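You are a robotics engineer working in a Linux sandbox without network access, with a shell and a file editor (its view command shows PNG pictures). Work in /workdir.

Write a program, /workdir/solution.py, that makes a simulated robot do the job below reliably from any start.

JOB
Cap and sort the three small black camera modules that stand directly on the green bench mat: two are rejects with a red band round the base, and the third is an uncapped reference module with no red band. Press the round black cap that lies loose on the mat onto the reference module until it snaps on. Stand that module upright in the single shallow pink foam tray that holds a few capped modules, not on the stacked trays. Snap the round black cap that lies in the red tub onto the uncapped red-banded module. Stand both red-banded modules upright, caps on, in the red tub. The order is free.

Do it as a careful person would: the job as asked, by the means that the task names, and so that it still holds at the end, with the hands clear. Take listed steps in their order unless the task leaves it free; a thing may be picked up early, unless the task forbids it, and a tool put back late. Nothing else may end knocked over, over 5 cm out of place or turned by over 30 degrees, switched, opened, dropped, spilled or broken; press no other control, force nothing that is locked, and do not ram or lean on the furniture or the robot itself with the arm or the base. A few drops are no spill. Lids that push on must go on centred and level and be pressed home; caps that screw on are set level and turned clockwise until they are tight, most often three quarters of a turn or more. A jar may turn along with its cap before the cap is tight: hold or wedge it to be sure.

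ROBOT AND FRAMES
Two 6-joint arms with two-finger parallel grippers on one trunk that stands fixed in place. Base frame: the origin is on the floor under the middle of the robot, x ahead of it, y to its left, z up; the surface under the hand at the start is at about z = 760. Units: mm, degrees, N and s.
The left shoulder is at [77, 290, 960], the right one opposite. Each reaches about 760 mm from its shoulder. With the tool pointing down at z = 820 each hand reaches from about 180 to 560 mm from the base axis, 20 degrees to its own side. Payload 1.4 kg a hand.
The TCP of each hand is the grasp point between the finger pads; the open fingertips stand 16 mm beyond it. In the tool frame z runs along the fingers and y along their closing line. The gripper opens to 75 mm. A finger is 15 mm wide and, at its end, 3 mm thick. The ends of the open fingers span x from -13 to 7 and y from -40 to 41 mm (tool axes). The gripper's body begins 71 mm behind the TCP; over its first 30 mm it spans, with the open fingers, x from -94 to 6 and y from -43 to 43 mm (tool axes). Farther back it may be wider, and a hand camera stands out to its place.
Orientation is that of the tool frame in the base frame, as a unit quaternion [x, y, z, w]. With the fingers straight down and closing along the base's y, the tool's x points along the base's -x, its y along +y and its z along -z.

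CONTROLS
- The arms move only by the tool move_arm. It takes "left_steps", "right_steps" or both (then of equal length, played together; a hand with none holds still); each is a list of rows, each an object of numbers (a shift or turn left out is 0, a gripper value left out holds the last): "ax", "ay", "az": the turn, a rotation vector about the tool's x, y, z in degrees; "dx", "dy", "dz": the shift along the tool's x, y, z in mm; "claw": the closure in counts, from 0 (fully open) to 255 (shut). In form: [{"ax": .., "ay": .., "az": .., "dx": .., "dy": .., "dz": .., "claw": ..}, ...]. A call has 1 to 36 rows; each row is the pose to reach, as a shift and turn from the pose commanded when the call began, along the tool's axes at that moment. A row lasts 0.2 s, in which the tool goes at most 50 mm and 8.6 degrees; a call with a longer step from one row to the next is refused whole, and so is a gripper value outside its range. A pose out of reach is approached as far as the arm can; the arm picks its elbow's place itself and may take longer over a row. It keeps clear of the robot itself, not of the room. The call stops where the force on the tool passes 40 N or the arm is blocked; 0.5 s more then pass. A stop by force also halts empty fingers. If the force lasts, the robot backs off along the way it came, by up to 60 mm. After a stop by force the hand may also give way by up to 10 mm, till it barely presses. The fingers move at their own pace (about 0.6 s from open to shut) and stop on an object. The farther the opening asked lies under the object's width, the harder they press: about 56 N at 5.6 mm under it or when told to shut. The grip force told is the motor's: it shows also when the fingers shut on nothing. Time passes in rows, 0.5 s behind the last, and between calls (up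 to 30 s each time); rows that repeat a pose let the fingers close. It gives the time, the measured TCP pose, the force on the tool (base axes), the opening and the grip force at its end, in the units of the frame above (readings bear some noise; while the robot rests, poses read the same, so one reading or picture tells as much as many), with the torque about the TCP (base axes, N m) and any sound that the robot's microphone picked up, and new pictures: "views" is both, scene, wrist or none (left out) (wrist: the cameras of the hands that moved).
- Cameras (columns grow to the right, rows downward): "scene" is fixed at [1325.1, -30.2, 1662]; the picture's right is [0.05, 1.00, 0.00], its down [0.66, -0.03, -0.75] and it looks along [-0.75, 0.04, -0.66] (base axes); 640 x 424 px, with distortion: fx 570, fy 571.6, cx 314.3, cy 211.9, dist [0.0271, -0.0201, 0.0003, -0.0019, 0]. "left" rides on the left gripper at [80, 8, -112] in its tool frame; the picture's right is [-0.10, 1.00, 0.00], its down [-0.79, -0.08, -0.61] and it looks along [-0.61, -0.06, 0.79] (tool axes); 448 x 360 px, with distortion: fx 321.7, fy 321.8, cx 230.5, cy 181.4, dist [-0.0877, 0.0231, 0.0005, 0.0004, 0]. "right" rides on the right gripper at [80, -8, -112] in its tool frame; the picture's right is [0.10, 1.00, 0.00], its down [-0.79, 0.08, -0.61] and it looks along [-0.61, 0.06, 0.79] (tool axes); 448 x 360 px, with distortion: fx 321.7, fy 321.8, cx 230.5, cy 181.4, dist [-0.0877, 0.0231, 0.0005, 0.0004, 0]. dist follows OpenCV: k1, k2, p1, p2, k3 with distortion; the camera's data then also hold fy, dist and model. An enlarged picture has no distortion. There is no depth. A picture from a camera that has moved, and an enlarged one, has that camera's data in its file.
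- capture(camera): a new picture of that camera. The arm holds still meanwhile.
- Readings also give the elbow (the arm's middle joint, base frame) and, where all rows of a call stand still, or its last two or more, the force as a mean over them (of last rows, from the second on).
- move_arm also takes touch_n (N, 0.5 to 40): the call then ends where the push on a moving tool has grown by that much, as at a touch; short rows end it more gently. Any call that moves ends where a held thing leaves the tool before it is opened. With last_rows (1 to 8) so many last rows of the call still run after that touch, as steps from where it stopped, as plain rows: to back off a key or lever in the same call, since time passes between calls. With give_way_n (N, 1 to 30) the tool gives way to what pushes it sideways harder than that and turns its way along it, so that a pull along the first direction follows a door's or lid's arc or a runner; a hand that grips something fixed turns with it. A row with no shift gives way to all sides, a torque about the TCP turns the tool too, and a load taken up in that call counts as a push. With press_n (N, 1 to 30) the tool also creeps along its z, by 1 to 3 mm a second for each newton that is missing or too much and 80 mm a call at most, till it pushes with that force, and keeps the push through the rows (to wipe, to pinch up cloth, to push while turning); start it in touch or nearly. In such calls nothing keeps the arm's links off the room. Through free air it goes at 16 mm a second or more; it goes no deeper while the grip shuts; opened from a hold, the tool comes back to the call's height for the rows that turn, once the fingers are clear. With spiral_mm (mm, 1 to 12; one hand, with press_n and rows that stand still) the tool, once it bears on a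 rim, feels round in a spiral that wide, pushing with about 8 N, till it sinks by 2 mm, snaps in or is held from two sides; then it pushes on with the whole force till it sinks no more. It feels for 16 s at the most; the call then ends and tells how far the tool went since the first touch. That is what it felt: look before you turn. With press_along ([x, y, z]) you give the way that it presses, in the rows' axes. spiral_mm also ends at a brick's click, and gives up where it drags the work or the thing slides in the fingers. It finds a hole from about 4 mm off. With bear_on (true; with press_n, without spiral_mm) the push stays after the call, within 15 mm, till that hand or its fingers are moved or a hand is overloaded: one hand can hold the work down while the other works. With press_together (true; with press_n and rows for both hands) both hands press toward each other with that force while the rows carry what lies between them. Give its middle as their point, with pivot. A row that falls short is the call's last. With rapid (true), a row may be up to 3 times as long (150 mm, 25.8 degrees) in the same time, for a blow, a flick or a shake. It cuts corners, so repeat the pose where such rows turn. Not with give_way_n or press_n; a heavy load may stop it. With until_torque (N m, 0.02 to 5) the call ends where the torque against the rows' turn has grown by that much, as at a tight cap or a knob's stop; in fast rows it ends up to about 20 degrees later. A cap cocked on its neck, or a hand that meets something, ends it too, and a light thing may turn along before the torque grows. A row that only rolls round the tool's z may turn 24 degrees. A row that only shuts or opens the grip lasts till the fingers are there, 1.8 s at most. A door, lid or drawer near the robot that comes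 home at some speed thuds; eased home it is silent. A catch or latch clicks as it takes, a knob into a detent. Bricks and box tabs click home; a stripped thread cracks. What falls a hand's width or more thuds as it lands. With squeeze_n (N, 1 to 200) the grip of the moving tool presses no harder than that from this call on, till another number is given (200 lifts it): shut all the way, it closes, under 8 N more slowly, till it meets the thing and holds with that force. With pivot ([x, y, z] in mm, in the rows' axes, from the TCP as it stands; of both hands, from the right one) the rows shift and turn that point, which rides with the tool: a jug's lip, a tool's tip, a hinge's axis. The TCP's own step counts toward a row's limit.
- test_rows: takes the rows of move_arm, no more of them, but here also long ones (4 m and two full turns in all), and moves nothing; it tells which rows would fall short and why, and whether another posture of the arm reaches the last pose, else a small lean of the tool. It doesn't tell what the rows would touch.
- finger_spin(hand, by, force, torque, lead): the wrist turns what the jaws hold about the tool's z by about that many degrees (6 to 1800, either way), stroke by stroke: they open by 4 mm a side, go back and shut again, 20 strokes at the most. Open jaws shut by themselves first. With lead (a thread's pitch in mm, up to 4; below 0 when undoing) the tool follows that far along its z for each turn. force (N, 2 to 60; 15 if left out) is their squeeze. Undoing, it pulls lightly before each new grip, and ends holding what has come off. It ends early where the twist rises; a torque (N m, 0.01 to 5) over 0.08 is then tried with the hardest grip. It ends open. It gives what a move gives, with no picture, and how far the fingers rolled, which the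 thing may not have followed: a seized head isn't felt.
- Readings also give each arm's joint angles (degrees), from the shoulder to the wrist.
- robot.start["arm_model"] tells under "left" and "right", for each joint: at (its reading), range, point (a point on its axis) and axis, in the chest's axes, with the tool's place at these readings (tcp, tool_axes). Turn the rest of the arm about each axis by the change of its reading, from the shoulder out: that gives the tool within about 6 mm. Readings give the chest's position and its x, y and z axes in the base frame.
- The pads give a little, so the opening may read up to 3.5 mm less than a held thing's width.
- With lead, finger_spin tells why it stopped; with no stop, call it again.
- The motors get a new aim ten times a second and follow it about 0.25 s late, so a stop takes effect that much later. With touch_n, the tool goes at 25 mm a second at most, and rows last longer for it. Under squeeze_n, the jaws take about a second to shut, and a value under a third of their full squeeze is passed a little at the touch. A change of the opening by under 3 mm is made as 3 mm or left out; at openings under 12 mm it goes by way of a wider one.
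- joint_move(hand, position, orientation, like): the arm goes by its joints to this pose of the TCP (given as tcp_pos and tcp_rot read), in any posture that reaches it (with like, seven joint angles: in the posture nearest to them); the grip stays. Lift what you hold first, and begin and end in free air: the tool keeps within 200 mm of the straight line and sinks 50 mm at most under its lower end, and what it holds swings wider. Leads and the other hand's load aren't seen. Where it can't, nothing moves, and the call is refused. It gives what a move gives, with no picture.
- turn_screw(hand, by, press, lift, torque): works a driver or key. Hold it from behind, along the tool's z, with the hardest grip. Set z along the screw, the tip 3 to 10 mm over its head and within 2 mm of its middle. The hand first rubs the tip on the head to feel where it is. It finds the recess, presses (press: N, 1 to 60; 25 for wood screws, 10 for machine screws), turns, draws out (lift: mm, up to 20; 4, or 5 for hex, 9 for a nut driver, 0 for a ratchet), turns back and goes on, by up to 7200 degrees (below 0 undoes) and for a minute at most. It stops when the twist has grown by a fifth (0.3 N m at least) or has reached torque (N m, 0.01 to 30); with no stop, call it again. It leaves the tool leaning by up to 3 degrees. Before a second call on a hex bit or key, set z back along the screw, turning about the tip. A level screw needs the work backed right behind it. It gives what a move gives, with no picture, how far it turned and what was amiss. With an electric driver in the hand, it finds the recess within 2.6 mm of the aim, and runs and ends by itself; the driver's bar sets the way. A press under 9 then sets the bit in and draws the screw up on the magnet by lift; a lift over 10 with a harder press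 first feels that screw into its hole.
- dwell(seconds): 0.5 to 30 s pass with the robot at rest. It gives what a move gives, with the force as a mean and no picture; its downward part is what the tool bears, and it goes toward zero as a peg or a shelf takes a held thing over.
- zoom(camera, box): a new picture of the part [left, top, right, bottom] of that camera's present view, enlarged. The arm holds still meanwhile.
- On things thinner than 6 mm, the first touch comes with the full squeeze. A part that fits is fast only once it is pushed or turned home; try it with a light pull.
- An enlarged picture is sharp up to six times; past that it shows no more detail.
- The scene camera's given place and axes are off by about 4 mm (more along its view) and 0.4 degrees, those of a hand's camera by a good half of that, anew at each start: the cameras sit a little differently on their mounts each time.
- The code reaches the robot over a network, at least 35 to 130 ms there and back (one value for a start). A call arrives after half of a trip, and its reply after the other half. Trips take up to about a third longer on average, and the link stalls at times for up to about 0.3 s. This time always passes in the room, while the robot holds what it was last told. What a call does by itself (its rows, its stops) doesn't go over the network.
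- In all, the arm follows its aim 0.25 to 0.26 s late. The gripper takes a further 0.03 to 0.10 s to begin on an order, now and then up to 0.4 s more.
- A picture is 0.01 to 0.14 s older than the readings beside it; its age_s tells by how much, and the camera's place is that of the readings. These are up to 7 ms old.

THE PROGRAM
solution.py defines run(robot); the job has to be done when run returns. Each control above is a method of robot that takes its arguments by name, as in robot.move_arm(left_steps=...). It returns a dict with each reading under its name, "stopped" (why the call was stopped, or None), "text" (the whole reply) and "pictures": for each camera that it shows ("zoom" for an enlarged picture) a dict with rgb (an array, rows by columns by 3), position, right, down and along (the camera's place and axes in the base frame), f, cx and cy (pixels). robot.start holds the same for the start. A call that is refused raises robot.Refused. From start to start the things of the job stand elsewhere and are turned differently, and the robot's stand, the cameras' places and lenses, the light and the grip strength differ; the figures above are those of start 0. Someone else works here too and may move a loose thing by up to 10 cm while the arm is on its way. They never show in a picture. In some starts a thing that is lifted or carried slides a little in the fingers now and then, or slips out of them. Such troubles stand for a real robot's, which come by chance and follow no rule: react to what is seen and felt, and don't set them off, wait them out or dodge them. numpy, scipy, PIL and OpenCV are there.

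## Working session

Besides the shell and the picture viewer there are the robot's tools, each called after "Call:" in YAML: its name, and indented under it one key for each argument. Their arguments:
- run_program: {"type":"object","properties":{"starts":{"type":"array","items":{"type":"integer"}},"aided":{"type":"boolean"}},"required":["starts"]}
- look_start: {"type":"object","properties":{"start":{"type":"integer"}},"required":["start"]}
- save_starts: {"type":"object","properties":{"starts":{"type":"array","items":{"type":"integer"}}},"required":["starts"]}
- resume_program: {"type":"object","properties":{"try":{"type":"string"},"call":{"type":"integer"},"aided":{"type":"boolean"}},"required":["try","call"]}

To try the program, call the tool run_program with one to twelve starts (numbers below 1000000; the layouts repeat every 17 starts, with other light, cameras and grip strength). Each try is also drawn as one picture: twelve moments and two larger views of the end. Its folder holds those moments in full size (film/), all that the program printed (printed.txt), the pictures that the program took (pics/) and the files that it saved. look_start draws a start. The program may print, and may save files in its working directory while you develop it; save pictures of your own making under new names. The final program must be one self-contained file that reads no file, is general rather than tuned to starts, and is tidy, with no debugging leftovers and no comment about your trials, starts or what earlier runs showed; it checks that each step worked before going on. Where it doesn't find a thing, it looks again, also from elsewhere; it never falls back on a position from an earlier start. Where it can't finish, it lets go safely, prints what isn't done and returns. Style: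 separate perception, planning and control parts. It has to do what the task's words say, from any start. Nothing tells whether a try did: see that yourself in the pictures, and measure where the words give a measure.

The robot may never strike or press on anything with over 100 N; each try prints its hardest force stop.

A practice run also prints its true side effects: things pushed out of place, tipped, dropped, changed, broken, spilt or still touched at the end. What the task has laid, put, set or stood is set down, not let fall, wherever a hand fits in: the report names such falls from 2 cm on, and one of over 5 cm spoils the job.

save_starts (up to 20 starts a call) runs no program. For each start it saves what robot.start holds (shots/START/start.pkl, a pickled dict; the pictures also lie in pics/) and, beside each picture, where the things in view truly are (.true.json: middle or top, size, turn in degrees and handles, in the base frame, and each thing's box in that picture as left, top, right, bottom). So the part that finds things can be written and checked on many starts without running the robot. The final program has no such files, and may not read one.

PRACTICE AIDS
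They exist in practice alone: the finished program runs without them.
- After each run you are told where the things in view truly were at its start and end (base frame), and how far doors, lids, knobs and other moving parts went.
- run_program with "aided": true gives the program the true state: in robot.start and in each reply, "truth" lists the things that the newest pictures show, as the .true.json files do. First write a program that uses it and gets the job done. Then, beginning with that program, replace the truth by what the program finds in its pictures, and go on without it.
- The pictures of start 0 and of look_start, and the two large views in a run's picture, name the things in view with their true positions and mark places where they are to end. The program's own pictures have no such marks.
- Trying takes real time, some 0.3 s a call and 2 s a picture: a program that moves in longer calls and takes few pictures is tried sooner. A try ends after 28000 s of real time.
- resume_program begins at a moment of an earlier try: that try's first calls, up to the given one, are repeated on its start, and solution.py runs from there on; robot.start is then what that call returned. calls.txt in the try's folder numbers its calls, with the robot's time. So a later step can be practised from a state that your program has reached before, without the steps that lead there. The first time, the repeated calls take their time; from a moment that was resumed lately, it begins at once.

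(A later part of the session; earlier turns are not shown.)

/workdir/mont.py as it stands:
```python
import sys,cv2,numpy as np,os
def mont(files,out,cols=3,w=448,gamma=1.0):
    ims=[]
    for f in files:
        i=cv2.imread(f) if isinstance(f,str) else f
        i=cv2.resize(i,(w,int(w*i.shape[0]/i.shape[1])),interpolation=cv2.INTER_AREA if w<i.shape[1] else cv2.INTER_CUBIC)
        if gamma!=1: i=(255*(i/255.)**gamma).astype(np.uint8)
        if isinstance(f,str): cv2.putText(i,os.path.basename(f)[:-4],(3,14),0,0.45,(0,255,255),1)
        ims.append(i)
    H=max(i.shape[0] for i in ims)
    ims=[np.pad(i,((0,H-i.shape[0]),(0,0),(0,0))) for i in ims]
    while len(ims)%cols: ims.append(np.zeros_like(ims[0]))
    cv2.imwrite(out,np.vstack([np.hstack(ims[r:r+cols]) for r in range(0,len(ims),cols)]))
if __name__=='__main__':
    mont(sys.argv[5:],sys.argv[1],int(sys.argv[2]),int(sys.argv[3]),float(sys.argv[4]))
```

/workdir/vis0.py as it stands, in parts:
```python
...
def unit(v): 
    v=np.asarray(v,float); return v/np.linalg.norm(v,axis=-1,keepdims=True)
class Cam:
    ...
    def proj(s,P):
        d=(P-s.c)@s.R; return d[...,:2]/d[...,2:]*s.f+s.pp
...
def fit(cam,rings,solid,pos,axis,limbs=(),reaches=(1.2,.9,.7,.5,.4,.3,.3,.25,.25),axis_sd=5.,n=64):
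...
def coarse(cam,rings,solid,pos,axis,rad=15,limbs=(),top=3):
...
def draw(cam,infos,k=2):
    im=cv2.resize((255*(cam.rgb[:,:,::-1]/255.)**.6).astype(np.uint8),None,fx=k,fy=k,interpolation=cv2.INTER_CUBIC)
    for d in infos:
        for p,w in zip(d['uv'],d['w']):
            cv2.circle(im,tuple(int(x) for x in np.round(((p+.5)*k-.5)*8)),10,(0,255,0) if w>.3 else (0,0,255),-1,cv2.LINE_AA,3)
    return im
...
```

Call:
run_program:
  starts: [0,1,4,7,13]
  aided: true

```text
start 0: the program ran to its end; ended at 103 s after 105 calls; force stops 0; side effects: none; picture: runs/005_start0/film.png
truly, at the start (base frame, mm): reference module middle [267.0, 84.0, 770.0], turned 11.0 degrees; foam work tray top [650.0, 99.0, 768.0], turned -90.0 degrees; red-banded reject module middle [376.0, -73.0, 770.0], turned -65.0 degrees; reject tub top [305.0, -185.0, 763.0], turned -81.0 degrees; red-banded reject module middle [300.0, -100.0, 770.0], turned -90.0 degrees; round cap middle [305.0, -185.0, 770.0], turned -81.0 degrees; reject tub middle [305.0, -185.0, 777.0], turned -81.0 degrees; round cap middle [360.0, 150.0, 766.0], turned -90.0 degrees; round cap middle [300.0, -100.0, 777.0], turned -90.0 degrees; round cap middle [507.0, -51.0, 785.0], turned 80.0 degrees; camera module middle [507.0, -51.0, 778.0], turned 80.0 degrees; round cap middle [539.0, -53.0, 785.0], turned -140.0 degrees; round cap middle [514.0, -16.0, 785.0], turned -150.0 degrees; camera module middle [539.0, -53.0, 778.0], turned -140.0 degrees; camera module middle [514.0, -16.0, 778.0], turned -150.0 degrees; round cap middle [548.0, -8.0, 785.0], turned -145.0 degrees
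truly, at the end (base frame, mm): reference module middle [267.0, 84.0, 770.0], turned 11.0 degrees; foam work tray top [650.0, 99.0, 768.0], turned -90.0 degrees; red-banded reject module middle [376.0, -73.0, 770.0], turned -65.0 degrees; reject tub top [305.0, -185.0, 763.0], turned -81.0 degrees; red-banded reject module middle [300.0, -100.0, 770.0], turned -90.0 degrees; round cap middle [360.0, 150.0, 766.0], turned -90.0 degrees; round cap middle [305.0, -185.0, 770.0], turned -81.0 degrees; reject tub middle [305.0, -185.0, 777.0], turned -81.0 degrees; round cap middle [514.0, -16.0, 785.0], turned -150.0 degrees; camera module middle [514.0, -16.0, 778.0], turned -150.0 degrees; round cap middle [548.0, -8.0, 785.0], turned -145.0 degrees; camera module middle [548.0, -8.0, 778.0], turned -145.0 degrees; round cap middle [507.0, -51.0, 785.0], turned 80.0 degrees; round cap middle [300.0, -100.0, 777.0], turned -90.0 degrees; camera module middle [507.0, -51.0, 778.0], turned 80.0 degrees; round cap middle [539.0, -53.0, 785.0], turned -140.0 degrees
.22] F [0.3, -0.8, 1.6] w 45.9 None
left cmd [358.2 146.4 822. ] err [-5.2  2.8 -7.5] rot err [ 0.17  1.15 -0.22] F [0.4, 0.9, -1.7] w 45.9 None
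left cmd [360. 150. 814.] err [-0.4  0.9 -0.6] rot err [ 0.31 -0.19  0.22] F [-0.4, -1.0, 0.2] w 45.9 None
left cmd [360. 150. 800.] err [ 1.2 -1.   4. ] rot err [-0.05 -0.7   0.08] F [2.4, -0.5, 1.3] w 45.9 None
left cmd [359.3 146.8 822. ] err [-3.7  2.3 -7. ] rot err [ 0.17  1.14 -0.11] F [0.5, 0.0, -2.8] w 45.9 None
left cmd [361.1 150.5 813.9] err [-0.5 -0.9 -0.6] rot err [ 0.45 -0.11  0.22] F [1.6, -2.0, 0.1] w 45.9 None
left cmd [361.1 150.5 799.9] err [ 1.5 -1.1  4.4] rot err [ 0.04 -0.83  0.22] F [-1.2, -0.4, 2.2] w 45.9 None
left cmd [358.7 146.5 822.5] err [-3.   4.5 -5.8] rot err [0.31 1.23 0.03] F [-0.1, -0.3, -3.0] w 45.9 None
left cmd [360.5 150.1 814.4] err [-0.2 -0.6  0.7] rot err [ 0.45 -0.11 -0.03] F [1.1, -1.3, -0.8] w 45.9 None
left cmd [360.5 150.1 800.4] err [ 2.2 -1.   5.2] rot err [-0.07 -0.81  0.22] F [-0.1, -0.3, 2.7] w 45.9 None
left cmd [358.4 145.  821.7] err [-4.1  1.9 -4.9] rot err [0.17 1.15 0.14] F [0.6, 0.6, -1.8] w 45.9 None
left cmd [360.2 148.7 813.7] err [ 0.3 -0.9  1.5] rot err [ 0.2  -0.16  0.22] F [3.0, -2.6, 0.2] w 45.9 None
left cmd [360.2 148.7 799.7] err [ 1.8 -2.   4.6] rot err [ 0.2  -0.64  0.33] F [-0.8, -0.2, 2.2] w 45.9 None
left cmd [357.4 147.2 822.2] err [-4.3  1.7 -6.8] rot err [ 0.28  1.12 -0.11] F [0.2, -0.3, -2.0] w 45.9 None
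left cmd [359.2 150.8 814.2] err [ 0.   0.2 -0. ] rot err [ 0.31 -0.19  0.22] F [3.3, -1.0, 1.0] w 45.9 None
left cmd [359.2 150.8 800.2] err [ 1.5 -0.7  4.6] rot err [ 0.04 -0.83  0.33] F [0.2, -0.7, 1.9] w 45.9 None
left cmd [358.  145.4 823.5] err [-5.   3.6 -5.3] rot err [ 0.29  1.12 -0.11] F [-0.2, -0.7, -2.2] w 45.9 None
left cmd [359.8 149.  815.5] err [-3.   0.1  1.5] rot err [0.61 0.09 0.22] F [-3.0, -0.5, -0.3] w 45.9 None
left cmd [359.8 149.  801.5] err [ 2.3 -1.9  4.6] rot err [ 0.09 -0.61  0.33] F [-1.2, 0.2, 2.1] w 45.9 None
left cmd [358.9 147.3 822.9] err [-3.1  3.  -5.7] rot err [0.28 1.12 0.  ] F [2.0, 0.1, -1.9] w 45.9 None
left cmd [360.7 150.9 814.8] err [-0.6 -1.2  1.5] rot err [0.36 0.03 0.33] F [0.8, -0.9, -0.5] w 45.9 None
left cmd [360.7 150.9 800.8] err [ 2.6 -2.   3.7] rot err [ 0.09 -0.61  0.33] F [3.4, -2.6, -0.3] w 45.9 None
left cmd [360. 150. 880.] err [-0.3  0.6 -4.4] rot err [0.63 0.68 0.22] F [-1.6, 0.3, -2.5] w 45.9 None
jm [ 0.3  0.6 -3.8] 101.0
jm [-1.2  1.1 -4.8] 101.8
jm [ 0.2 -0.6 -2.4] 102.7

start 1: the program ran to its end; ended at 97 s after 105 calls; force stops 0; side effects: none; picture: runs/005_start1/film.png
truly, at the start (base frame, mm): reference module middle [273.0, 91.0, 770.0], turned -166.0 degrees; foam work tray top [692.0, 108.0, 768.0], turned 93.0 degrees; red-banded reject module middle [379.0, -53.0, 770.0], turned -48.0 degrees; reject tub top [385.0, -256.0, 763.0], turned -150.0 degrees; red-banded reject module middle [300.0, -100.0, 770.0], turned -90.0 degrees; round cap middle [300.0, -100.0, 777.0], turned -90.0 degrees; round cap middle [360.0, 150.0, 766.0], turned -90.0 degrees; round cap middle [385.0, -256.0, 770.0], turned -150.0 degrees; reject tub middle [385.0, -256.0, 777.0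], turned -150.0 degrees; round cap middle [480.0, -61.0, 785.0], turned -7.0 degrees; round cap middle [503.0, 108.0, 785.0], turned -17.0 degrees; round cap middle [466.0, 211.0, 785.0], turned 118.0 degrees; camera module middle [503.0, 108.0, 778.0], turned -17.0 degrees; camera module middle [466.0, 211.0, 778.0], turned 118.0 degrees; round cap middle [465.0, 238.0, 785.0], turned -27.0 degrees; oval cover middle [501.0, 170.0, 773.0], turned 101.0 degrees
truly, at the end (base frame, mm): reference module middle [273.0, 91.0, 770.0], turned -166.0 degrees; foam work tray top [692.0, 108.0, 768.0], turned 93.0 degrees; red-banded reject module middle [379.0, -53.0, 770.0], turned -48.0 degrees; reject tub top [385.0, -256.0, 763.0], turned -150.0 degrees; red-banded reject module middle [300.0, -100.0, 770.0], turned -90.0 degrees; round cap middle [360.0, 150.0, 766.0], turned -90.0 degrees; round cap middle [466.0, 211.0, 785.0], turned 118.0 degrees; camera module middle [466.0, 211.0, 778.0], turned 118.0 degrees; round cap middle [465.0, 238.0, 785.0], turned -27.0 degrees; round cap middle [491.0, 234.0, 785.0], turned 33.0 degrees; oval cover middle [501.0, 170.0, 773.0], turned 101.0 degrees; round cap middle [481.0, 259.0, 785.0], turned -2.0 degrees; camera module middle [491.0, 234.0, 778.0], turned 33.0 degrees; round cap middle [503.0, 108.0, 785.0], turned -17.0 degrees; camera module middle [503.0, 108.0, 778.0], turned -17.0 degrees; round cap middle [520.0, 235.0, 785.0], turned 3.0 degrees
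rr [ 0.09 -0.61 -0.03] F [0.3, -1.1, 1.7] w 46.0 None
left cmd [358.2 146.4 822. ] err [-4.8  2.9 -5.3] rot err [0.5  1.07 0.14] F [-0.3, 0.2, -2.6] w 46.0 None
left cmd [360. 150. 814.] err [-0.9  0.1  1.4] rot err [0.25 0.06 0.08] F [-3.6, 1.1, 0.1] w 46.0 None
left cmd [360. 150. 800.] err [ 2.3 -1.3  4.6] rot err [ 0.09 -0.61  0.08] F [-0.6, -0.3, 1.1] w 46.0 None
left cmd [357.2 146.2 820.6] err [-3.7  1.7 -5.5] rot err [0.26 1.01 0.25] F [3.4, -1.9, -2.5] w 46.0 None
left cmd [359.  149.8 812.6] err [-0.8 -1.2  1.2] rot err [ 0.25  0.06 -0.03] F [-2.0, -0.5, 0.2] w 46.0 None
left cmd [359.  149.8 798.6] err [ 2.  -1.7  5.3] rot err [ 0.01 -0.47 -0.03] F [-2.4, 0.4, 1.6] w 46.0 None
left cmd [358.1 145.4 821.9] err [-3.   3.2 -7.1] rot err [0.42 1.21 0.25] F [0.8, -0.2, -2.7] w 46.0 None
left cmd [359.9 149.  813.9] err [-0.7 -0.6  0. ] rot err [0.41 0.26 0.22] F [-0.9, -0.5, 0.4] w 46.0 None
left cmd [359.9 149.  799.9] err [ 2.8 -1.3  4.9] rot err [ 0.23 -0.52  0.22] F [-2.6, 0.4, 2.3] w 46.0 None
left cmd [358.5 145.9 822.4] err [-1.6  1.3 -3.1] rot err [0.34 0.87 0.03] F [1.1, 0.1, -1.8] w 46.0 None
left cmd [360.4 149.5 814.4] err [ 1.6 -1.3  3. ] rot err [ 0.2  -0.16 -0.03] F [1.0, -1.2, 0.9] w 46.0 None
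left cmd [360.4 149.5 800.4] err [ 1.3 -0.9  4.5] rot err [-0.02 -0.58 -0.03] F [-1.9, 0.0, 2.2] w 46.0 None
left cmd [359.7 147.4 822.2] err [-4.7  3.4 -7.2] rot err [0.53 1.17 0.03] F [0.7, 0.5, -2.1] w 46.0 None
left cmd [361.5 151.1 814.2] err [-2.  -0.2 -0.6] rot err [0.61 0.09 0.22] F [-2.2, -0.3, -1.2] w 46.0 None
left cmd [361.5 151.1 800.2] err [ 2.9 -1.9  4.8] rot err [ 0.07 -0.72  0.33] F [-0.1, -1.3, 1.3] w 46.0 None
left cmd [358.3 145.  822. ] err [-3.9  2.3 -6.5] rot err [0.31 1.23 0.14] F [0.6, 0.1, -1.3] w 46.0 None
left cmd [360.1 148.6 814. ] err [-1.  -2.   0.2] rot err [ 0.36  0.03 -0.15] F [-0.3, -0.4, 0.4] w 46.0 None
left cmd [360.1 148.6 800. ] err [ 2.4 -2.1  4.8] rot err [ 0.07 -0.72 -0.15] F [0.2, -0.2, 1.5] w 46.0 None
left cmd [359.2 147.1 822.9] err [-2.7  1.6 -4.9] rot err [0.22 1.36 0.25] F [0.5, 0.0, -1.8] w 46.0 None
left cmd [361.1 150.7 814.9] err [ 0.4 -2.   0.6] rot err [ 0.33 -0.08  0.08] F [2.9, -1.6, -0.6] w 46.0 None
left cmd [361.1 150.7 800.9] err [ 2.6 -1.4  5.2] rot err [-0.05 -0.7   0.08] F [0.0, -0.6, 1.2] w 46.0 None
left cmd [360. 150. 880.] err [-2.8  2.  -6. ] rot err [ 0.6   0.56 -0.03] F [3.5, -1.5, -2.5] w 46.0 None
jm [-2.2  2.1 -4.9] 95.2
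jm [-1.   1.5 -5.3] 96.0
jm [-0.1 -0.5 -1.8] 96.8

start 4: the program ran to its end; ended at 98 s after 105 calls; force stops 0; side effects: none; picture: runs/005_start4/film.png
truly, at the start (base frame, mm): reference module middle [239.0, -7.0, 770.0], turned 80.0 degrees; foam work tray top [601.0, 127.0, 768.0], turned -92.0 degrees; red-banded reject module middle [316.0, 43.0, 770.0], turned 163.0 degrees; reject tub top [339.0, -226.0, 763.0], turned 143.0 degrees; red-banded reject module middle [300.0, -100.0, 770.0], turned -90.0 degrees; round cap middle [300.0, -100.0, 777.0], turned -90.0 degrees; round cap middle [360.0, 150.0, 766.0], turned -90.0 degrees; round cap middle [339.0, -226.0, 770.0], turned 143.0 degrees; reject tub middle [339.0, -226.0, 777.0], turned 143.0 degrees; round cap middle [460.0, 17.0, 785.0], turned -152.0 degrees; round cap middle [452.0, -17.0, 785.0], turned 78.0 degrees; camera module middle [460.0, 17.0, 778.0], turned -152.0 degrees; camera module middle [452.0, -17.0, 778.0], turned 78.0 degrees; round cap middle [494.0, 24.0, 785.0], turned -147.0 degrees; round cap middle [484.0, -21.0, 785.0], turned -142.0 degrees; camera module middle [494.0, 24.0, 778.0], turned -147.0 degrees
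truly, at the end (base frame, mm): reference module middle [216.0, 42.0, 770.0], turned 74.0 degrees; foam work tray top [601.0, 127.0, 768.0], turned -92.0 degrees; red-banded reject module middle [316.0, 43.0, 770.0], turned 163.0 degrees; reject tub top [339.0, -226.0, 763.0], turned 143.0 degrees; red-banded reject module middle [300.0, -100.0, 770.0], turned -90.0 degrees; round cap middle [360.0, 150.0, 766.0], turned -90.0 degrees; round cap middle [460.0, 17.0, 785.0], turned -152.0 degrees; round cap middle [339.0, -226.0, 770.0], turned 143.0 degrees; reject tub middle [339.0, -226.0, 777.0], turned 143.0 degrees; camera module middle [460.0, 17.0, 778.0], turned -152.0 degrees; round cap middle [494.0, 24.0, 785.0], turned -147.0 degrees; camera module middle [494.0, 24.0, 778.0], turned -147.0 degrees; round cap middle [452.0, -17.0, 785.0], turned 78.0 degrees; camera module middle [452.0, -17.0, 778.0], turned 78.0 degrees; round cap middle [484.0, -21.0, 785.0], turned -142.0 degrees; camera module middle [484.0, -21.0, 778.0], turned -142.0 degrees
t err [-0.02 -0.58  0.22] F [-0.8, 0.4, 1.9] w 46.0 None
left cmd [358.2 146.4 822. ] err [-4.7  5.  -7.1] rot err [0.44 1.79 0.04] F [-0.1, 1.2, -2.5] w 46.0 None
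left cmd [360. 150. 814.] err [-2.1  0.3 -0.4] rot err [0.77 0.29 0.08] F [2.8, -2.1, -0.2] w 46.0 None
left cmd [360. 150. 800.] err [ 1.  -0.1  4.7] rot err [ 0.01 -0.47  0.22] F [0.4, -1.0, 2.9] w 46.0 None
left cmd [358.6 145.8 823.2] err [-3.8  5.4 -6. ] rot err [0.45 1.31 0.37] F [0.8, 0.7, -3.1] w 46.0 None
left cmd [360.4 149.4 815.1] err [-1.8  0.1  0.6] rot err [0.36 0.03 0.08] F [0.5, -1.6, 0.3] w 46.0 None
left cmd [360.4 149.4 801.1] err [-0.  -0.9  3.9] rot err [ 0.12 -0.5   0.08] F [0.2, -0.2, 1.2] w 46.0 None
left cmd [359.2 147.  823.3] err [-3.1  2.9 -6.5] rot err [0.45 1.31 0.01] F [1.6, 0.3, -3.0] w 46.0 None
left cmd [361.  150.6 815.3] err [ 0.2 -0.8 -0. ] rot err [0.25 0.06 0.33] F [0.2, -1.0, 0.5] w 46.0 None
left cmd [361.  150.6 801.3] err [ 1.6 -1.3  4.2] rot err [-0.16 -0.67  0.33] F [1.2, -1.1, 1.2] w 46.0 None
left cmd [357.  147.4 822.2] err [-3.3  3.1 -5.1] rot err [0.42 1.2  0.03] F [-2.3, 2.1, -2.6] w 46.0 None
left cmd [358.8 151.  814.2] err [-0.1 -1.4  1.7] rot err [ 0.45 -0.11 -0.03] F [0.6, -0.6, 0.6] w 46.0 None
left cmd [358.8 151.  800.2] err [ 1.9 -0.5  4.5] rot err [ 0.14 -0.39  0.08] F [0.3, -0.6, 1.5] w 46.0 None
left cmd [357.9 146.6 823. ] err [-3.1  2.8 -6.4] rot err [0.53 1.18 0.14] F [1.0, 0.9, -2.7] w 46.0 None
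left cmd [359.7 150.2 815. ] err [-0.7 -1.2  0.2] rot err [0.47 0.01 0.08] F [6.5, -2.7, -1.0] w 46.0 None
left cmd [359.7 150.2 801. ] err [ 0.7 -1.1  4.5] rot err [ 0.09 -0.61  0.08] F [0.3, -0.8, 1.7] w 46.0 None
left cmd [358.6 145.  821.9] err [-4.3  2.7 -3.8] rot err [ 0.4   1.1  -0.11] F [-1.9, 2.8, -2.5] w 46.0 None
left cmd [360.5 148.6 813.8] err [-0.5 -1.   2.9] rot err [ 0.17 -0.28  0.22] F [-1.4, -0.2, 1.5] w 46.0 None
left cmd [360.5 148.6 799.8] err [ 0.2 -1.2  5. ] rot err [ 0.12 -0.5   0.22] F [-0.8, -1.1, 1.9] w 46.0 None
left cmd [359.1 147.1 821.6] err [-4.   2.9 -5.4] rot err [0.31 1.23 0.03] F [2.1, -0.1, -2.4] w 46.0 None
left cmd [360.9 150.7 813.5] err [-1.6 -1.5  1.2] rot err [ 0.16  0.2  -0.15] F [2.5, -3.6, -0.2] w 46.0 None
left cmd [360.9 150.7 799.5] err [ 1.2 -0.7  5. ] rot err [-0.11 -0.45 -0.03] F [0.2, 0.1, 2.0] w 46.0 None
left cmd [360. 150. 880.] err [-2.5  3.3 -7.2] rot err [ 0.55  0.81 -0.03] F [-1.1, 1.1, -2.1] w 46.0 None
jm [-1.3  1.6 -4.5] 96.3
jm [-1.8  2.1 -6.3] 97.1
jm [ 0.4 -1.  -1.5] 97.9

start 7: the program ran to its end; ended at 95 s after 105 calls; force stops 0; side effects: none; picture: runs/005_start7/film.png
truly, at the start (base frame, mm): reference module middle [320.0, 40.0, 770.0], turned -160.0 degrees; foam work tray top [650.0, 99.0, 768.0], turned -90.0 degrees; red-banded reject module middle [310.0, -39.0, 770.0], turned 133.0 degrees; reject tub top [363.0, -223.0, 763.0], turned -68.0 degrees; red-banded reject module middle [300.0, -100.0, 770.0], turned -90.0 degrees; round cap middle [300.0, -100.0, 777.0], turned -90.0 degrees; round cap middle [360.0, 150.0, 766.0], turned -90.0 degrees; round cap middle [363.0, -223.0, 770.0], turned -68.0 degrees; reject tub middle [363.0, -223.0, 777.0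], turned -68.0 degrees; round cap middle [507.0, -51.0, 785.0], turned 80.0 degrees; camera module middle [507.0, -51.0, 778.0], turned 80.0 degrees; round cap middle [514.0, -16.0, 785.0], turned -150.0 degrees; camera module middle [514.0, -16.0, 778.0], turned -150.0 degrees; round cap middle [539.0, -53.0, 785.0], turned -140.0 degrees; camera module middle [539.0, -53.0, 778.0], turned -140.0 degrees; round cap middle [548.0, -8.0, 785.0], turned -145.0 degrees
truly, at the end (base frame, mm): reference module middle [320.0, 40.0, 770.0], turned -160.0 degrees; foam work tray top [650.0, 99.0, 768.0], turned -90.0 degrees; red-banded reject module middle [310.0, -39.0, 770.0], turned 133.0 degrees; reject tub top [363.0, -223.0, 763.0], turned -68.0 degrees; red-banded reject module middle [300.0, -100.0, 770.0], turned -90.0 degrees; round cap middle [360.0, 150.0, 766.0], turned -90.0 degrees; round cap middle [363.0, -223.0, 770.0], turned -68.0 degrees; reject tub middle [363.0, -223.0, 777.0], turned -68.0 degrees; round cap middle [514.0, -16.0, 785.0], turned -150.0 degrees; camera module middle [514.0, -16.0, 778.0], turned -150.0 degrees; round cap middle [548.0, -8.0, 785.0], turned -145.0 degrees; camera module middle [548.0, -8.0, 778.0], turned -145.0 degrees; round cap middle [507.0, -51.0, 785.0], turned 80.0 degrees; camera module middle [507.0, -51.0, 778.0], turned 80.0 degrees; round cap middle [300.0, -100.0, 777.0], turned -90.0 degrees; round cap middle [539.0, -53.0, 785.0], turned -140.0 degrees
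09 -0.61 -0.03] F [-0.7, 0.9, 2.2] w 45.8 None
left cmd [358.2 146.4 822. ] err [-4.8  4.8 -5. ] rot err [0.31 1.23 0.14] F [1.2, 0.4, -1.7] w 45.8 None
left cmd [360. 150. 814.] err [-1.3 -0.2  1.4] rot err [ 0.28 -0.3   0.22] F [-2.0, -0.3, -1.0] w 45.8 None
left cmd [360. 150. 800.] err [ 0.3 -1.   4.4] rot err [-0.05 -0.7   0.22] F [0.5, 0.0, 1.8] w 45.8 None
left cmd [357.6 146.7 822.2] err [-5.6  4.2 -6.9] rot err [0.42 1.21 0.  ] F [0.8, -0.1, -2.0] w 45.8 None
left cmd [359.4 150.3 814.2] err [ 0.1 -0.3  1.4] rot err [ 0.17 -0.28  0.33] F [2.5, -2.4, -0.1] w 45.8 None
left cmd [359.4 150.3 800.2] err [ 1.  -0.8  4.2] rot err [ 0.04 -0.83  0.33] F [-1.7, -0.1, 2.8] w 45.8 None
left cmd [358.8 145.  821.9] err [-4.1  5.2 -6.8] rot err [0.42 1.21 0.14] F [-0.2, 0.6, -2.0] w 45.8 None
left cmd [360.6 148.6 813.9] err [-1.3  0.6  0.1] rot err [0.47 0.01 0.22] F [-1.3, -0.8, 1.3] w 45.8 None
left cmd [360.6 148.6 799.9] err [ 1.4 -0.8  3.8] rot err [ 0.09 -0.61  0.33] F [-0.3, -0.2, 2.7] w 45.8 None
left cmd [357.  147.6 820.8] err [-2.5  3.7 -5.3] rot err [0.2  0.78 0.14] F [5.3, -1.2, -2.5] w 45.8 None
left cmd [358.8 151.2 812.7] err [-1.1  0.   1.7] rot err [0.25 0.06 0.08] F [-1.3, 0.4, -0.8] w 45.8 None
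left cmd [358.8 151.2 798.7] err [ 1.6 -1.6  4.9] rot err [-0.02 -0.58  0.08] F [0.8, -1.0, 3.4] w 45.8 None
left cmd [359.1 147.3 820.9] err [-3.5  4.3 -5.9] rot err [ 0.26  1.01 -0.11] F [1.3, 0.1, -2.2] w 45.8 None
left cmd [360.8 150.9 812.9] err [-0.3  0.4  0.6] rot err [ 0.11 -0.03  0.33] F [0.4, -0.4, 0.2] w 45.8 None
left cmd [360.8 150.9 798.9] err [ 2.6 -0.7  4.3] rot err [-0.16 -0.67  0.33] F [-0.7, -0.1, 2.5] w 45.8 None
left cmd [358.4 145.4 820.7] err [-4.   5.3 -8.8] rot err [ 0.48  1.43 -0.1 ] F [0.1, 0.9, -2.0] w 45.8 None
left cmd [360.2 149.  812.7] err [-0.3  0.  -1.7] rot err [ 0.45 -0.11  0.33] F [4.5, -2.4, -0.8] w 45.8 None
left cmd [360.2 149.  798.7] err [ 2.6 -1.5  4.6] rot err [ 0.01 -0.94  0.33] F [0.1, -0.8, 2.7] w 45.8 None
left cmd [358.  145.9 822.9] err [-3.7  3.4 -6.6] rot err [0.23 0.9  0.14] F [1.0, -0.3, -1.9] w 45.8 None
left cmd [359.8 149.5 814.9] err [-0.6 -1.2  0.2] rot err [ 0.17 -0.28  0.08] F [2.5, -2.1, 0.0] w 45.8 None
left cmd [359.8 149.5 800.9] err [ 1.1 -1.9  5.2] rot err [-0.1  -0.92  0.08] F [-5.1, 1.4, 1.5] w 45.8 None
left cmd [360. 150. 880.] err [-2.9  1.5 -6.2] rot err [0.58 0.45 0.22] F [1.0, -1.4, -1.6] w 45.8 None
jm [-2.7  1.1 -5. ] 93.3
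jm [-1.9  1.2 -4.9] 94.1
jm [ 0.3 -0.7 -2.3] 94.9

start 13: the program ran to its end; ended at 104 s after 105 calls; force stops 0; side effects: none; picture: runs/005_start13/film.png
truly, at the start (base frame, mm): reference module middle [268.0, 86.0, 770.0], turned 85.0 degrees; foam work tray top [650.0, 99.0, 768.0], turned -90.0 degrees; red-banded reject module middle [305.0, -150.0, 770.0], turned -179.0 degrees; reject tub top [324.0, -256.0, 763.0], turned 4.0 degrees; red-banded reject module middle [300.0, -100.0, 770.0], turned -90.0 degrees; round cap middle [324.0, -256.0, 770.0], turned 4.0 degrees; reject tub middle [324.0, -256.0, 777.0], turned 4.0 degrees; round cap middle [360.0, 150.0, 766.0], turned -90.0 degrees; round cap middle [300.0, -100.0, 777.0], turned -90.0 degrees; round cap middle [514.0, -16.0, 785.0], turned -150.0 degrees; camera module middle [514.0, -16.0, 778.0], turned -150.0 degrees; round cap middle [507.0, -51.0, 785.0], turned 80.0 degrees; camera module middle [507.0, -51.0, 778.0], turned 80.0 degrees; round cap middle [548.0, -8.0, 785.0], turned -145.0 degrees; camera module middle [548.0, -8.0, 778.0], turned -145.0 degrees; round cap middle [539.0, -53.0, 785.0], turned -140.0 degrees
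truly, at the end (base frame, mm): reference module middle [268.0, 86.0, 770.0], turned 85.0 degrees; foam work tray top [650.0, 99.0, 768.0], turned -90.0 degrees; red-banded reject module middle [305.0, -150.0, 770.0], turned -179.0 degrees; reject tub top [324.0, -256.0, 763.0], turned 4.0 degrees; red-banded reject module middle [300.0, -100.0, 770.0], turned -90.0 degrees; round cap middle [360.0, 150.0, 766.0], turned -90.0 degrees; round cap middle [324.0, -256.0, 770.0], turned 4.0 degrees; reject tub middle [324.0, -256.0, 777.0], turned 4.0 degrees; round cap middle [514.0, -16.0, 785.0], turned -150.0 degrees; camera module middle [514.0, -16.0, 778.0], turned -150.0 degrees; round cap middle [548.0, -8.0, 785.0], turned -145.0 degrees; camera module middle [548.0, -8.0, 778.0], turned -145.0 degrees; round cap middle [507.0, -51.0, 785.0], turned 80.0 degrees; camera module middle [507.0, -51.0, 778.0], turned 80.0 degrees; round cap middle [300.0, -100.0, 777.0], turned -90.0 degrees; round cap middle [539.0, -53.0, 785.0], turned -140.0 degrees
 -0.03] F [-0.1, -0.2, 1.8] w 46.0 None
left cmd [358.2 146.4 822. ] err [-4.2  4.  -5.9] rot err [ 0.34  1.34 -0.22] F [0.7, 0.3, -2.2] w 46.0 None
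left cmd [360. 150. 814.] err [-2.  -0.5  0.9] rot err [0.41 0.26 0.08] F [-2.6, 0.8, 0.3] w 46.0 None
left cmd [360. 150. 800.] err [ 1.9 -1.2  4.4] rot err [ 0.12 -0.5   0.22] F [0.0, -0.2, 1.1] w 46.0 None
left cmd [357.2 147.3 822. ] err [-3.1  3.  -6.6] rot err [ 0.31  1.23 -0.11] F [-0.1, 0.4, -2.6] w 46.0 None
left cmd [359.  150.9 814. ] err [-1.3 -0.9  0.4] rot err [ 0.61  0.09 -0.26] F [0.3, -1.5, 1.4] w 46.0 None
left cmd [359.  150.9 800. ] err [ 1.1 -1.3  4.4] rot err [-0.02 -0.58 -0.15] F [-0.4, -1.0, 1.3] w 46.0 None
left cmd [359.  147.2 822.7] err [-4.4  4.  -7.2] rot err [0.36 1.45 0.03] F [0.1, 1.3, -2.6] w 46.0 None
left cmd [360.8 150.9 814.6] err [-1.1 -0.7 -0.9] rot err [ 0.58 -0.02 -0.26] F [-1.5, -0.6, 1.0] w 46.0 None
left cmd [360.8 150.9 800.6] err [ 1.3 -1.3  4.3] rot err [ 0.15 -0.86 -0.15] F [0.3, -1.1, 1.2] w 46.0 None
left cmd [357.3 145.9 821.7] err [-4.4  3.3 -6.6] rot err [0.4  1.1  0.03] F [0.6, 0.8, -2.3] w 46.0 None
left cmd [359.1 149.5 813.6] err [-1.6 -1.   1.1] rot err [ 0.61  0.09 -0.15] F [-1.7, -0.2, 0.6] w 46.0 None
left cmd [359.1 149.5 799.6] err [ 1.8 -2.2  3.9] rot err [ 0.09 -0.61 -0.03] F [0.1, -0.8, 2.1] w 46.0 None
left cmd [357.9 146.2 822.1] err [-4.3  3.8 -6.4] rot err [0.42 1.2  0.25] F [0.8, 0.0, -1.7] w 46.0 None
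left cmd [359.7 149.8 814. ] err [-2.   0.   1.2] rot err [0.5  0.12 0.08] F [-1.3, -1.2, 0.3] w 46.0 None
left cmd [359.7 149.8 800. ] err [ 1.8 -1.3  4.5] rot err [ 0.23 -0.53  0.08] F [-0.3, -1.0, 2.4] w 46.0 None
left cmd [359.3 145.5 821.4] err [-4.7  4.7 -6.4] rot err [ 0.45  1.32 -0.11] F [0.2, 0.4, -2.9] w 46.0 None
left cmd [361.1 149.2 813.3] err [-1.8 -0.3  0.3] rot err [ 0.36  0.03 -0.37] F [-1.0, -1.1, 1.1] w 46.0 None
left cmd [361.1 149.2 799.3] err [ 1.4 -1.4  4.3] rot err [-0.02 -0.58 -0.26] F [-0.4, -0.2, 2.2] w 46.0 None
left cmd [359.2 145.6 821.4] err [-4.3  4.2 -6. ] rot err [0.17 1.15 0.03] F [1.1, 0.0, -2.1] w 46.0 None
left cmd [361.  149.3 813.4] err [-3.   0.1  1. ] rot err [ 0.61  0.09 -0.15] F [-6.3, 1.5, 0.7] w 46.0 None
left cmd [361.  149.3 799.4] err [ 1.8 -1.1  4.5] rot err [ 0.09 -0.61 -0.03] F [-0.4, -1.3, 1.8] w 46.0 None
left cmd [360. 150. 880.] err [-1.4  0.5 -5.2] rot err [ 0.63  0.68 -0.03] F [-0.9, -0.9, -1.9] w 46.0 None
jm [-1.3  0.4 -5.2] 102.1
jm [-2.3  1.  -6.3] 103.0
jm [ 0.4 -0.6 -1.8] 103.9
```

```bash
cd /workdir; cat > calib.py <<'E'
import pickle,sys
from vis0 import *
from mont import mont
np.set_printoptions(suppress=True,precision=2,linewidth=200)
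def load(tags,run='005',starts=(0,1,4,7,13),scene=False):
    out=[]
    for st in starts:
        P,s=pickle.load(open(f'runs/{run}_start{st}/log.pkl','rb'))
        for tag,p in P:
            if tag in tags and (p['cam']=='scene')==scene: out.append((st,tag,Cam(p),p))
    return out
def best(cam,R,S,pos,lim,rad=14,**kw):
    res=[fit(cam,R,S,c,[0,0,1],lim,**kw) for c,_ in coarse(cam,R,S,pos,np.array([0,0,1.]),rad,lim)]
    return max(res,key=lambda r:r[2]['score'])
def bundle(data,R,solid,lim,fixed,poses,reach):
    R=np.array(R,float); n=len(R)*2; H=np.zeros((n,n)); g=np.zeros(n); sc=[]; per=np.zeros((len(R),2))
    for k,(st,tag,cam,p) in enumerate(data):
        pos,ax,d=fit(cam,R,solid(R),*poses[k],lim,reaches=(reach,reach,reach),axis_sd=20); poses[k]=(pos,ax); sc.append(d['score'])
        G=np.zeros((len(d['I']),n)); rad=unit(d['L']*[1,1,0])@d['F'].T
        dr=((cam.proj(d['P']+rad*.01)-d['uv'])*d['nrm']).sum(1)/.01; dz=((cam.proj(d['P']+ax*.01)-d['uv'])*d['nrm']).sum(1)/.01
        for m,i in enumerate(d['I']):
            if i<100: G[m,2*i]=dr[m]; G[m,2*i+1]=dz[m]; per[i]+=d['w'][m],1
            else:
                j=dict(lim)[i-100]; t=(d['L'][m,2]-R[i-100,1])/(R[j,1]-R[i-100,1]); G[m,2*(i-100)]=dr[m]*(1-t); G[m,2*j]=dr[m]*t
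        J=d['J']; w=d['w']; G=G-J@np.linalg.solve(J.T@(J*w[:,None]),J.T@(G*w[:,None]))
        H+=G.T@(G*w[:,None]); g+=G.T@(w*d['off'])
    free=[i for i in range(n) if i not in fixed]; x=np.zeros(n); x[free]=np.linalg.solve((H+200*np.eye(n))[np.ix_(free,free)],g[free])
    return R+x.reshape(-1,2),np.array(sc),per[:,0]/per[:,1]
if __name__=='__main__':
    data=[d for d in load(('cap','tubcap')) if 'tgt' not in d[3]]
    R=np.array([(12,0),(11.7,7.2),(10.35,7.8),(10.1,10.5),(9.7,11.3),(8.95,11.7),(6.8,11.7),(6.05,11.7)])
    solid=lambda R:[R[0],R[1],R[2],R[3],R[4],R[5]]; lim=[(0,1)]
    poses=[best(d[2],R,solid(R),d[3]['true'],lim)[:2] for d in data]
    for reach in (.7,.7,.6,.5,.5,.4,.4,.3,.3,.3,.25,.25):
        R,sc,per=bundle(data,R,solid,lim,(0,1),poses,reach); print(R.ravel(),sc.mean().round(3),per)
        if reach==.5: poses=[best(d[2],R,solid(R),d[3]['true'],lim)[:2] for d in data]
    ims=[]
    for d in data:
        r=best(d[2],R,solid(R),d[3]['true'],lim); print(d[0],d[1],r[0]-d[3]['true'],np.degrees(r[1][:2]),round(r[2]['score'],2)); ims.append(draw(d[2],[r[2]])[100:620,190:710])
    mont(ims[::5][:8],'tmp/b.png',4,400)
E
time python3 calib.py
```

```text
[12.    0.   11.75  7.35 10.51  7.99 10.16 10.4   9.75 11.15  9.03 11.51  6.83 11.54  6.12 11.55] 0.611 [0.54 0.59 0.58 0.62 0.73 0.65 0.66 0.5 ]
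[12.    0.   11.78  7.4  10.58  8.03 10.2  10.34  9.77 11.07  9.06 11.4   6.84 11.45  6.15 11.49] 0.684 [0.58 0.8  0.82 0.67 0.79 0.72 0.64 0.5 ]
[12.    0.   11.8   7.38 10.61  8.01 10.22 10.3   9.78 11.02  9.06 11.31  6.85 11.41  6.18 11.45] 0.678 [0.55 0.84 0.88 0.66 0.79 0.72 0.56 0.47]
[12.    0.   11.81  7.35 10.62  7.97 10.23 10.27  9.78 10.98  9.05 11.23  6.86 11.39  6.21 11.44] 0.655 [0.52 0.83 0.88 0.64 0.79 0.73 0.48 0.45]
[12.    0.   11.81  7.32 10.63  7.94 10.25 10.24  9.79 10.94  9.06 11.18  6.87 11.38  6.22 11.42] 0.648 [0.49 0.8  0.86 0.63 0.77 0.72 0.52 0.45]
[12.    0.   11.81  7.29 10.62  7.9  10.25 10.23  9.8  10.91  9.06 11.15  6.89 11.36  6.23 11.38] 0.631 [0.43 0.77 0.82 0.65 0.76 0.75 0.46 0.45]
[12.    0.   11.82  7.27 10.62  7.87 10.25 10.2   9.8  10.89  9.06 11.12  6.9  11.34  6.24 11.34] 0.635 [0.44 0.77 0.83 0.65 0.76 0.75 0.47 0.45]
[12.    0.   11.82  7.25 10.62  7.85 10.25 10.19  9.8  10.87  9.06 11.1   6.91 11.32  6.24 11.31] 0.576 [0.36 0.71 0.76 0.6  0.7  0.71 0.39 0.39]
[12.    0.   11.82  7.23 10.62  7.82 10.26 10.16  9.8  10.84  9.07 11.07  6.92 11.3   6.24 11.26] 0.581 [0.37 0.72 0.77 0.6  0.71 0.72 0.4  0.4 ]
[12.    0.   11.82  7.19 10.62  7.78 10.26 10.12  9.8  10.8   9.07 11.03  6.93 11.25  6.23 11.21] 0.587 [0.38 0.73 0.78 0.6  0.71 0.72 0.41 0.41]
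[12.    0.   11.82  7.15 10.62  7.73 10.26 10.08  9.8  10.76  9.07 10.99  6.94 11.21  6.23 11.15] 0.547 [0.35 0.68 0.73 0.57 0.67 0.69 0.36 0.37]
[12.    0.   11.82  7.1  10.62  7.68 10.26 10.04  9.8  10.71  9.07 10.94  6.95 11.16  6.22 11.09] 0.551 [0.37 0.68 0.73 0.57 0.67 0.69 0.37 0.38]
0 cap [-3.55  0.71  5.77] [ 3.25 -0.51] 0.38
0 cap [-2.41  0.48  6.07] [3.23 0.08] 0.42
0 cap [-4.39  0.19  4.5 ] [1.49 1.21] 0.6
0 cap [-3.45  2.29  5.85] [1.6  0.39] 0.55
0 tubcap [-0.54  5.93  3.  ] [-2.61  0.08] 0.63
0 tubcap [-3.66  4.75  4.16] [-2.71  0.01] 0.64
0 tubcap [-0.59  7.6   7.26] [-2.15 -1.94] 0.55
0 tubcap [3.15 6.98 5.13] [-3.17 -0.56] 0.62
1 cap [-5.35 -0.72  5.6 ] [ 2.55 -1.62] 0.37
1 cap [-4.21 -1.83  7.23] [ 0.92 -0.24] 0.52
1 cap [-6.29 -0.93  4.12] [ 0.61 -0.1 ] 0.55
1 cap [-5.83  0.26  5.15] [ 0.9  -0.32] 0.49
1 tubcap [-0.47 -1.3   0.12] [-2.67 -0.55] 0.28
1 tubcap [-4.05 -2.19  7.48] [3.69 1.26] 0.38
1 tubcap [-6.63 -3.05  3.39] [2.03 0.5 ] 0.55
1 tubcap [-5.89 -1.2   4.74] [3.71 0.32] 0.44
4 cap [-1.3  -6.04  2.3 ] [-1.25  1.16] 0.61
4 cap [-0.54 -5.39  3.  ] [-1.48  0.98] 0.62
4 cap [-1.31 -7.35  5.41] [-1.3   1.71] 0.63
4 cap [-1.24 -5.95  3.81] [-1.03  1.32] 0.59
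4 tubcap [-4.18  2.8   0.83] [ 0.91 -0.27] 0.5
4 tubcap [-5.99  0.96  1.01] [ 1.08 -0.13] 0.5
4 tubcap [-2.99  3.38 -0.08] [ 1.18 -1.12] 0.46
4 tubcap [-1.24  3.31  0.28] [ 0.48 -0.59] 0.48
7 cap [ 1.61 -1.63  4.17] [-1.01  1.15] 0.62
7 cap [-0.03 -1.31  4.58] [-1.08  0.96] 0.62
7 cap [ 1.35 -2.63  6.23] [-1.37  0.91] 0.63
7 cap [ 2.63 -4.13  4.88] [-1.22  1.03] 0.54
7 tubcap [-5.21 -0.97  3.58] [ 3.   -1.56] 0.43
7 tubcap [-6.61 -2.13  5.15] [ 2.25 -1.66] 0.63
7 tubcap [-5.86  0.12  0.25] [ 3.73 -2.9 ] 0.45
7 tubcap [-4.48  0.22  3.56] [ 1.35 -2.14] 0.58
13 cap [-3.46 -1.89  2.28] [1.92 1.03] 0.61
13 cap [-1.95 -0.5   2.77] [1.67 1.18] 0.61
13 cap [-2.64 -1.71  1.21] [1.29 0.29] 0.63
13 cap [-3.18 -2.37  1.38] [1.48 0.79] 0.54
13 tubcap [4.48 3.23 5.96] [-4.54 -1.12] 0.67
13 tubcap [5.94 6.87 5.25] [-3.83 -0.51] 0.43
13 tubcap [ 4.48  1.23 15.26] [-5.2  -0.15] 0.46
13 tubcap [3.4  2.16 9.28] [-2.63  0.77] 0.44
real	0m17.841s
user	0m17.711s
sys	0m0.308s
```

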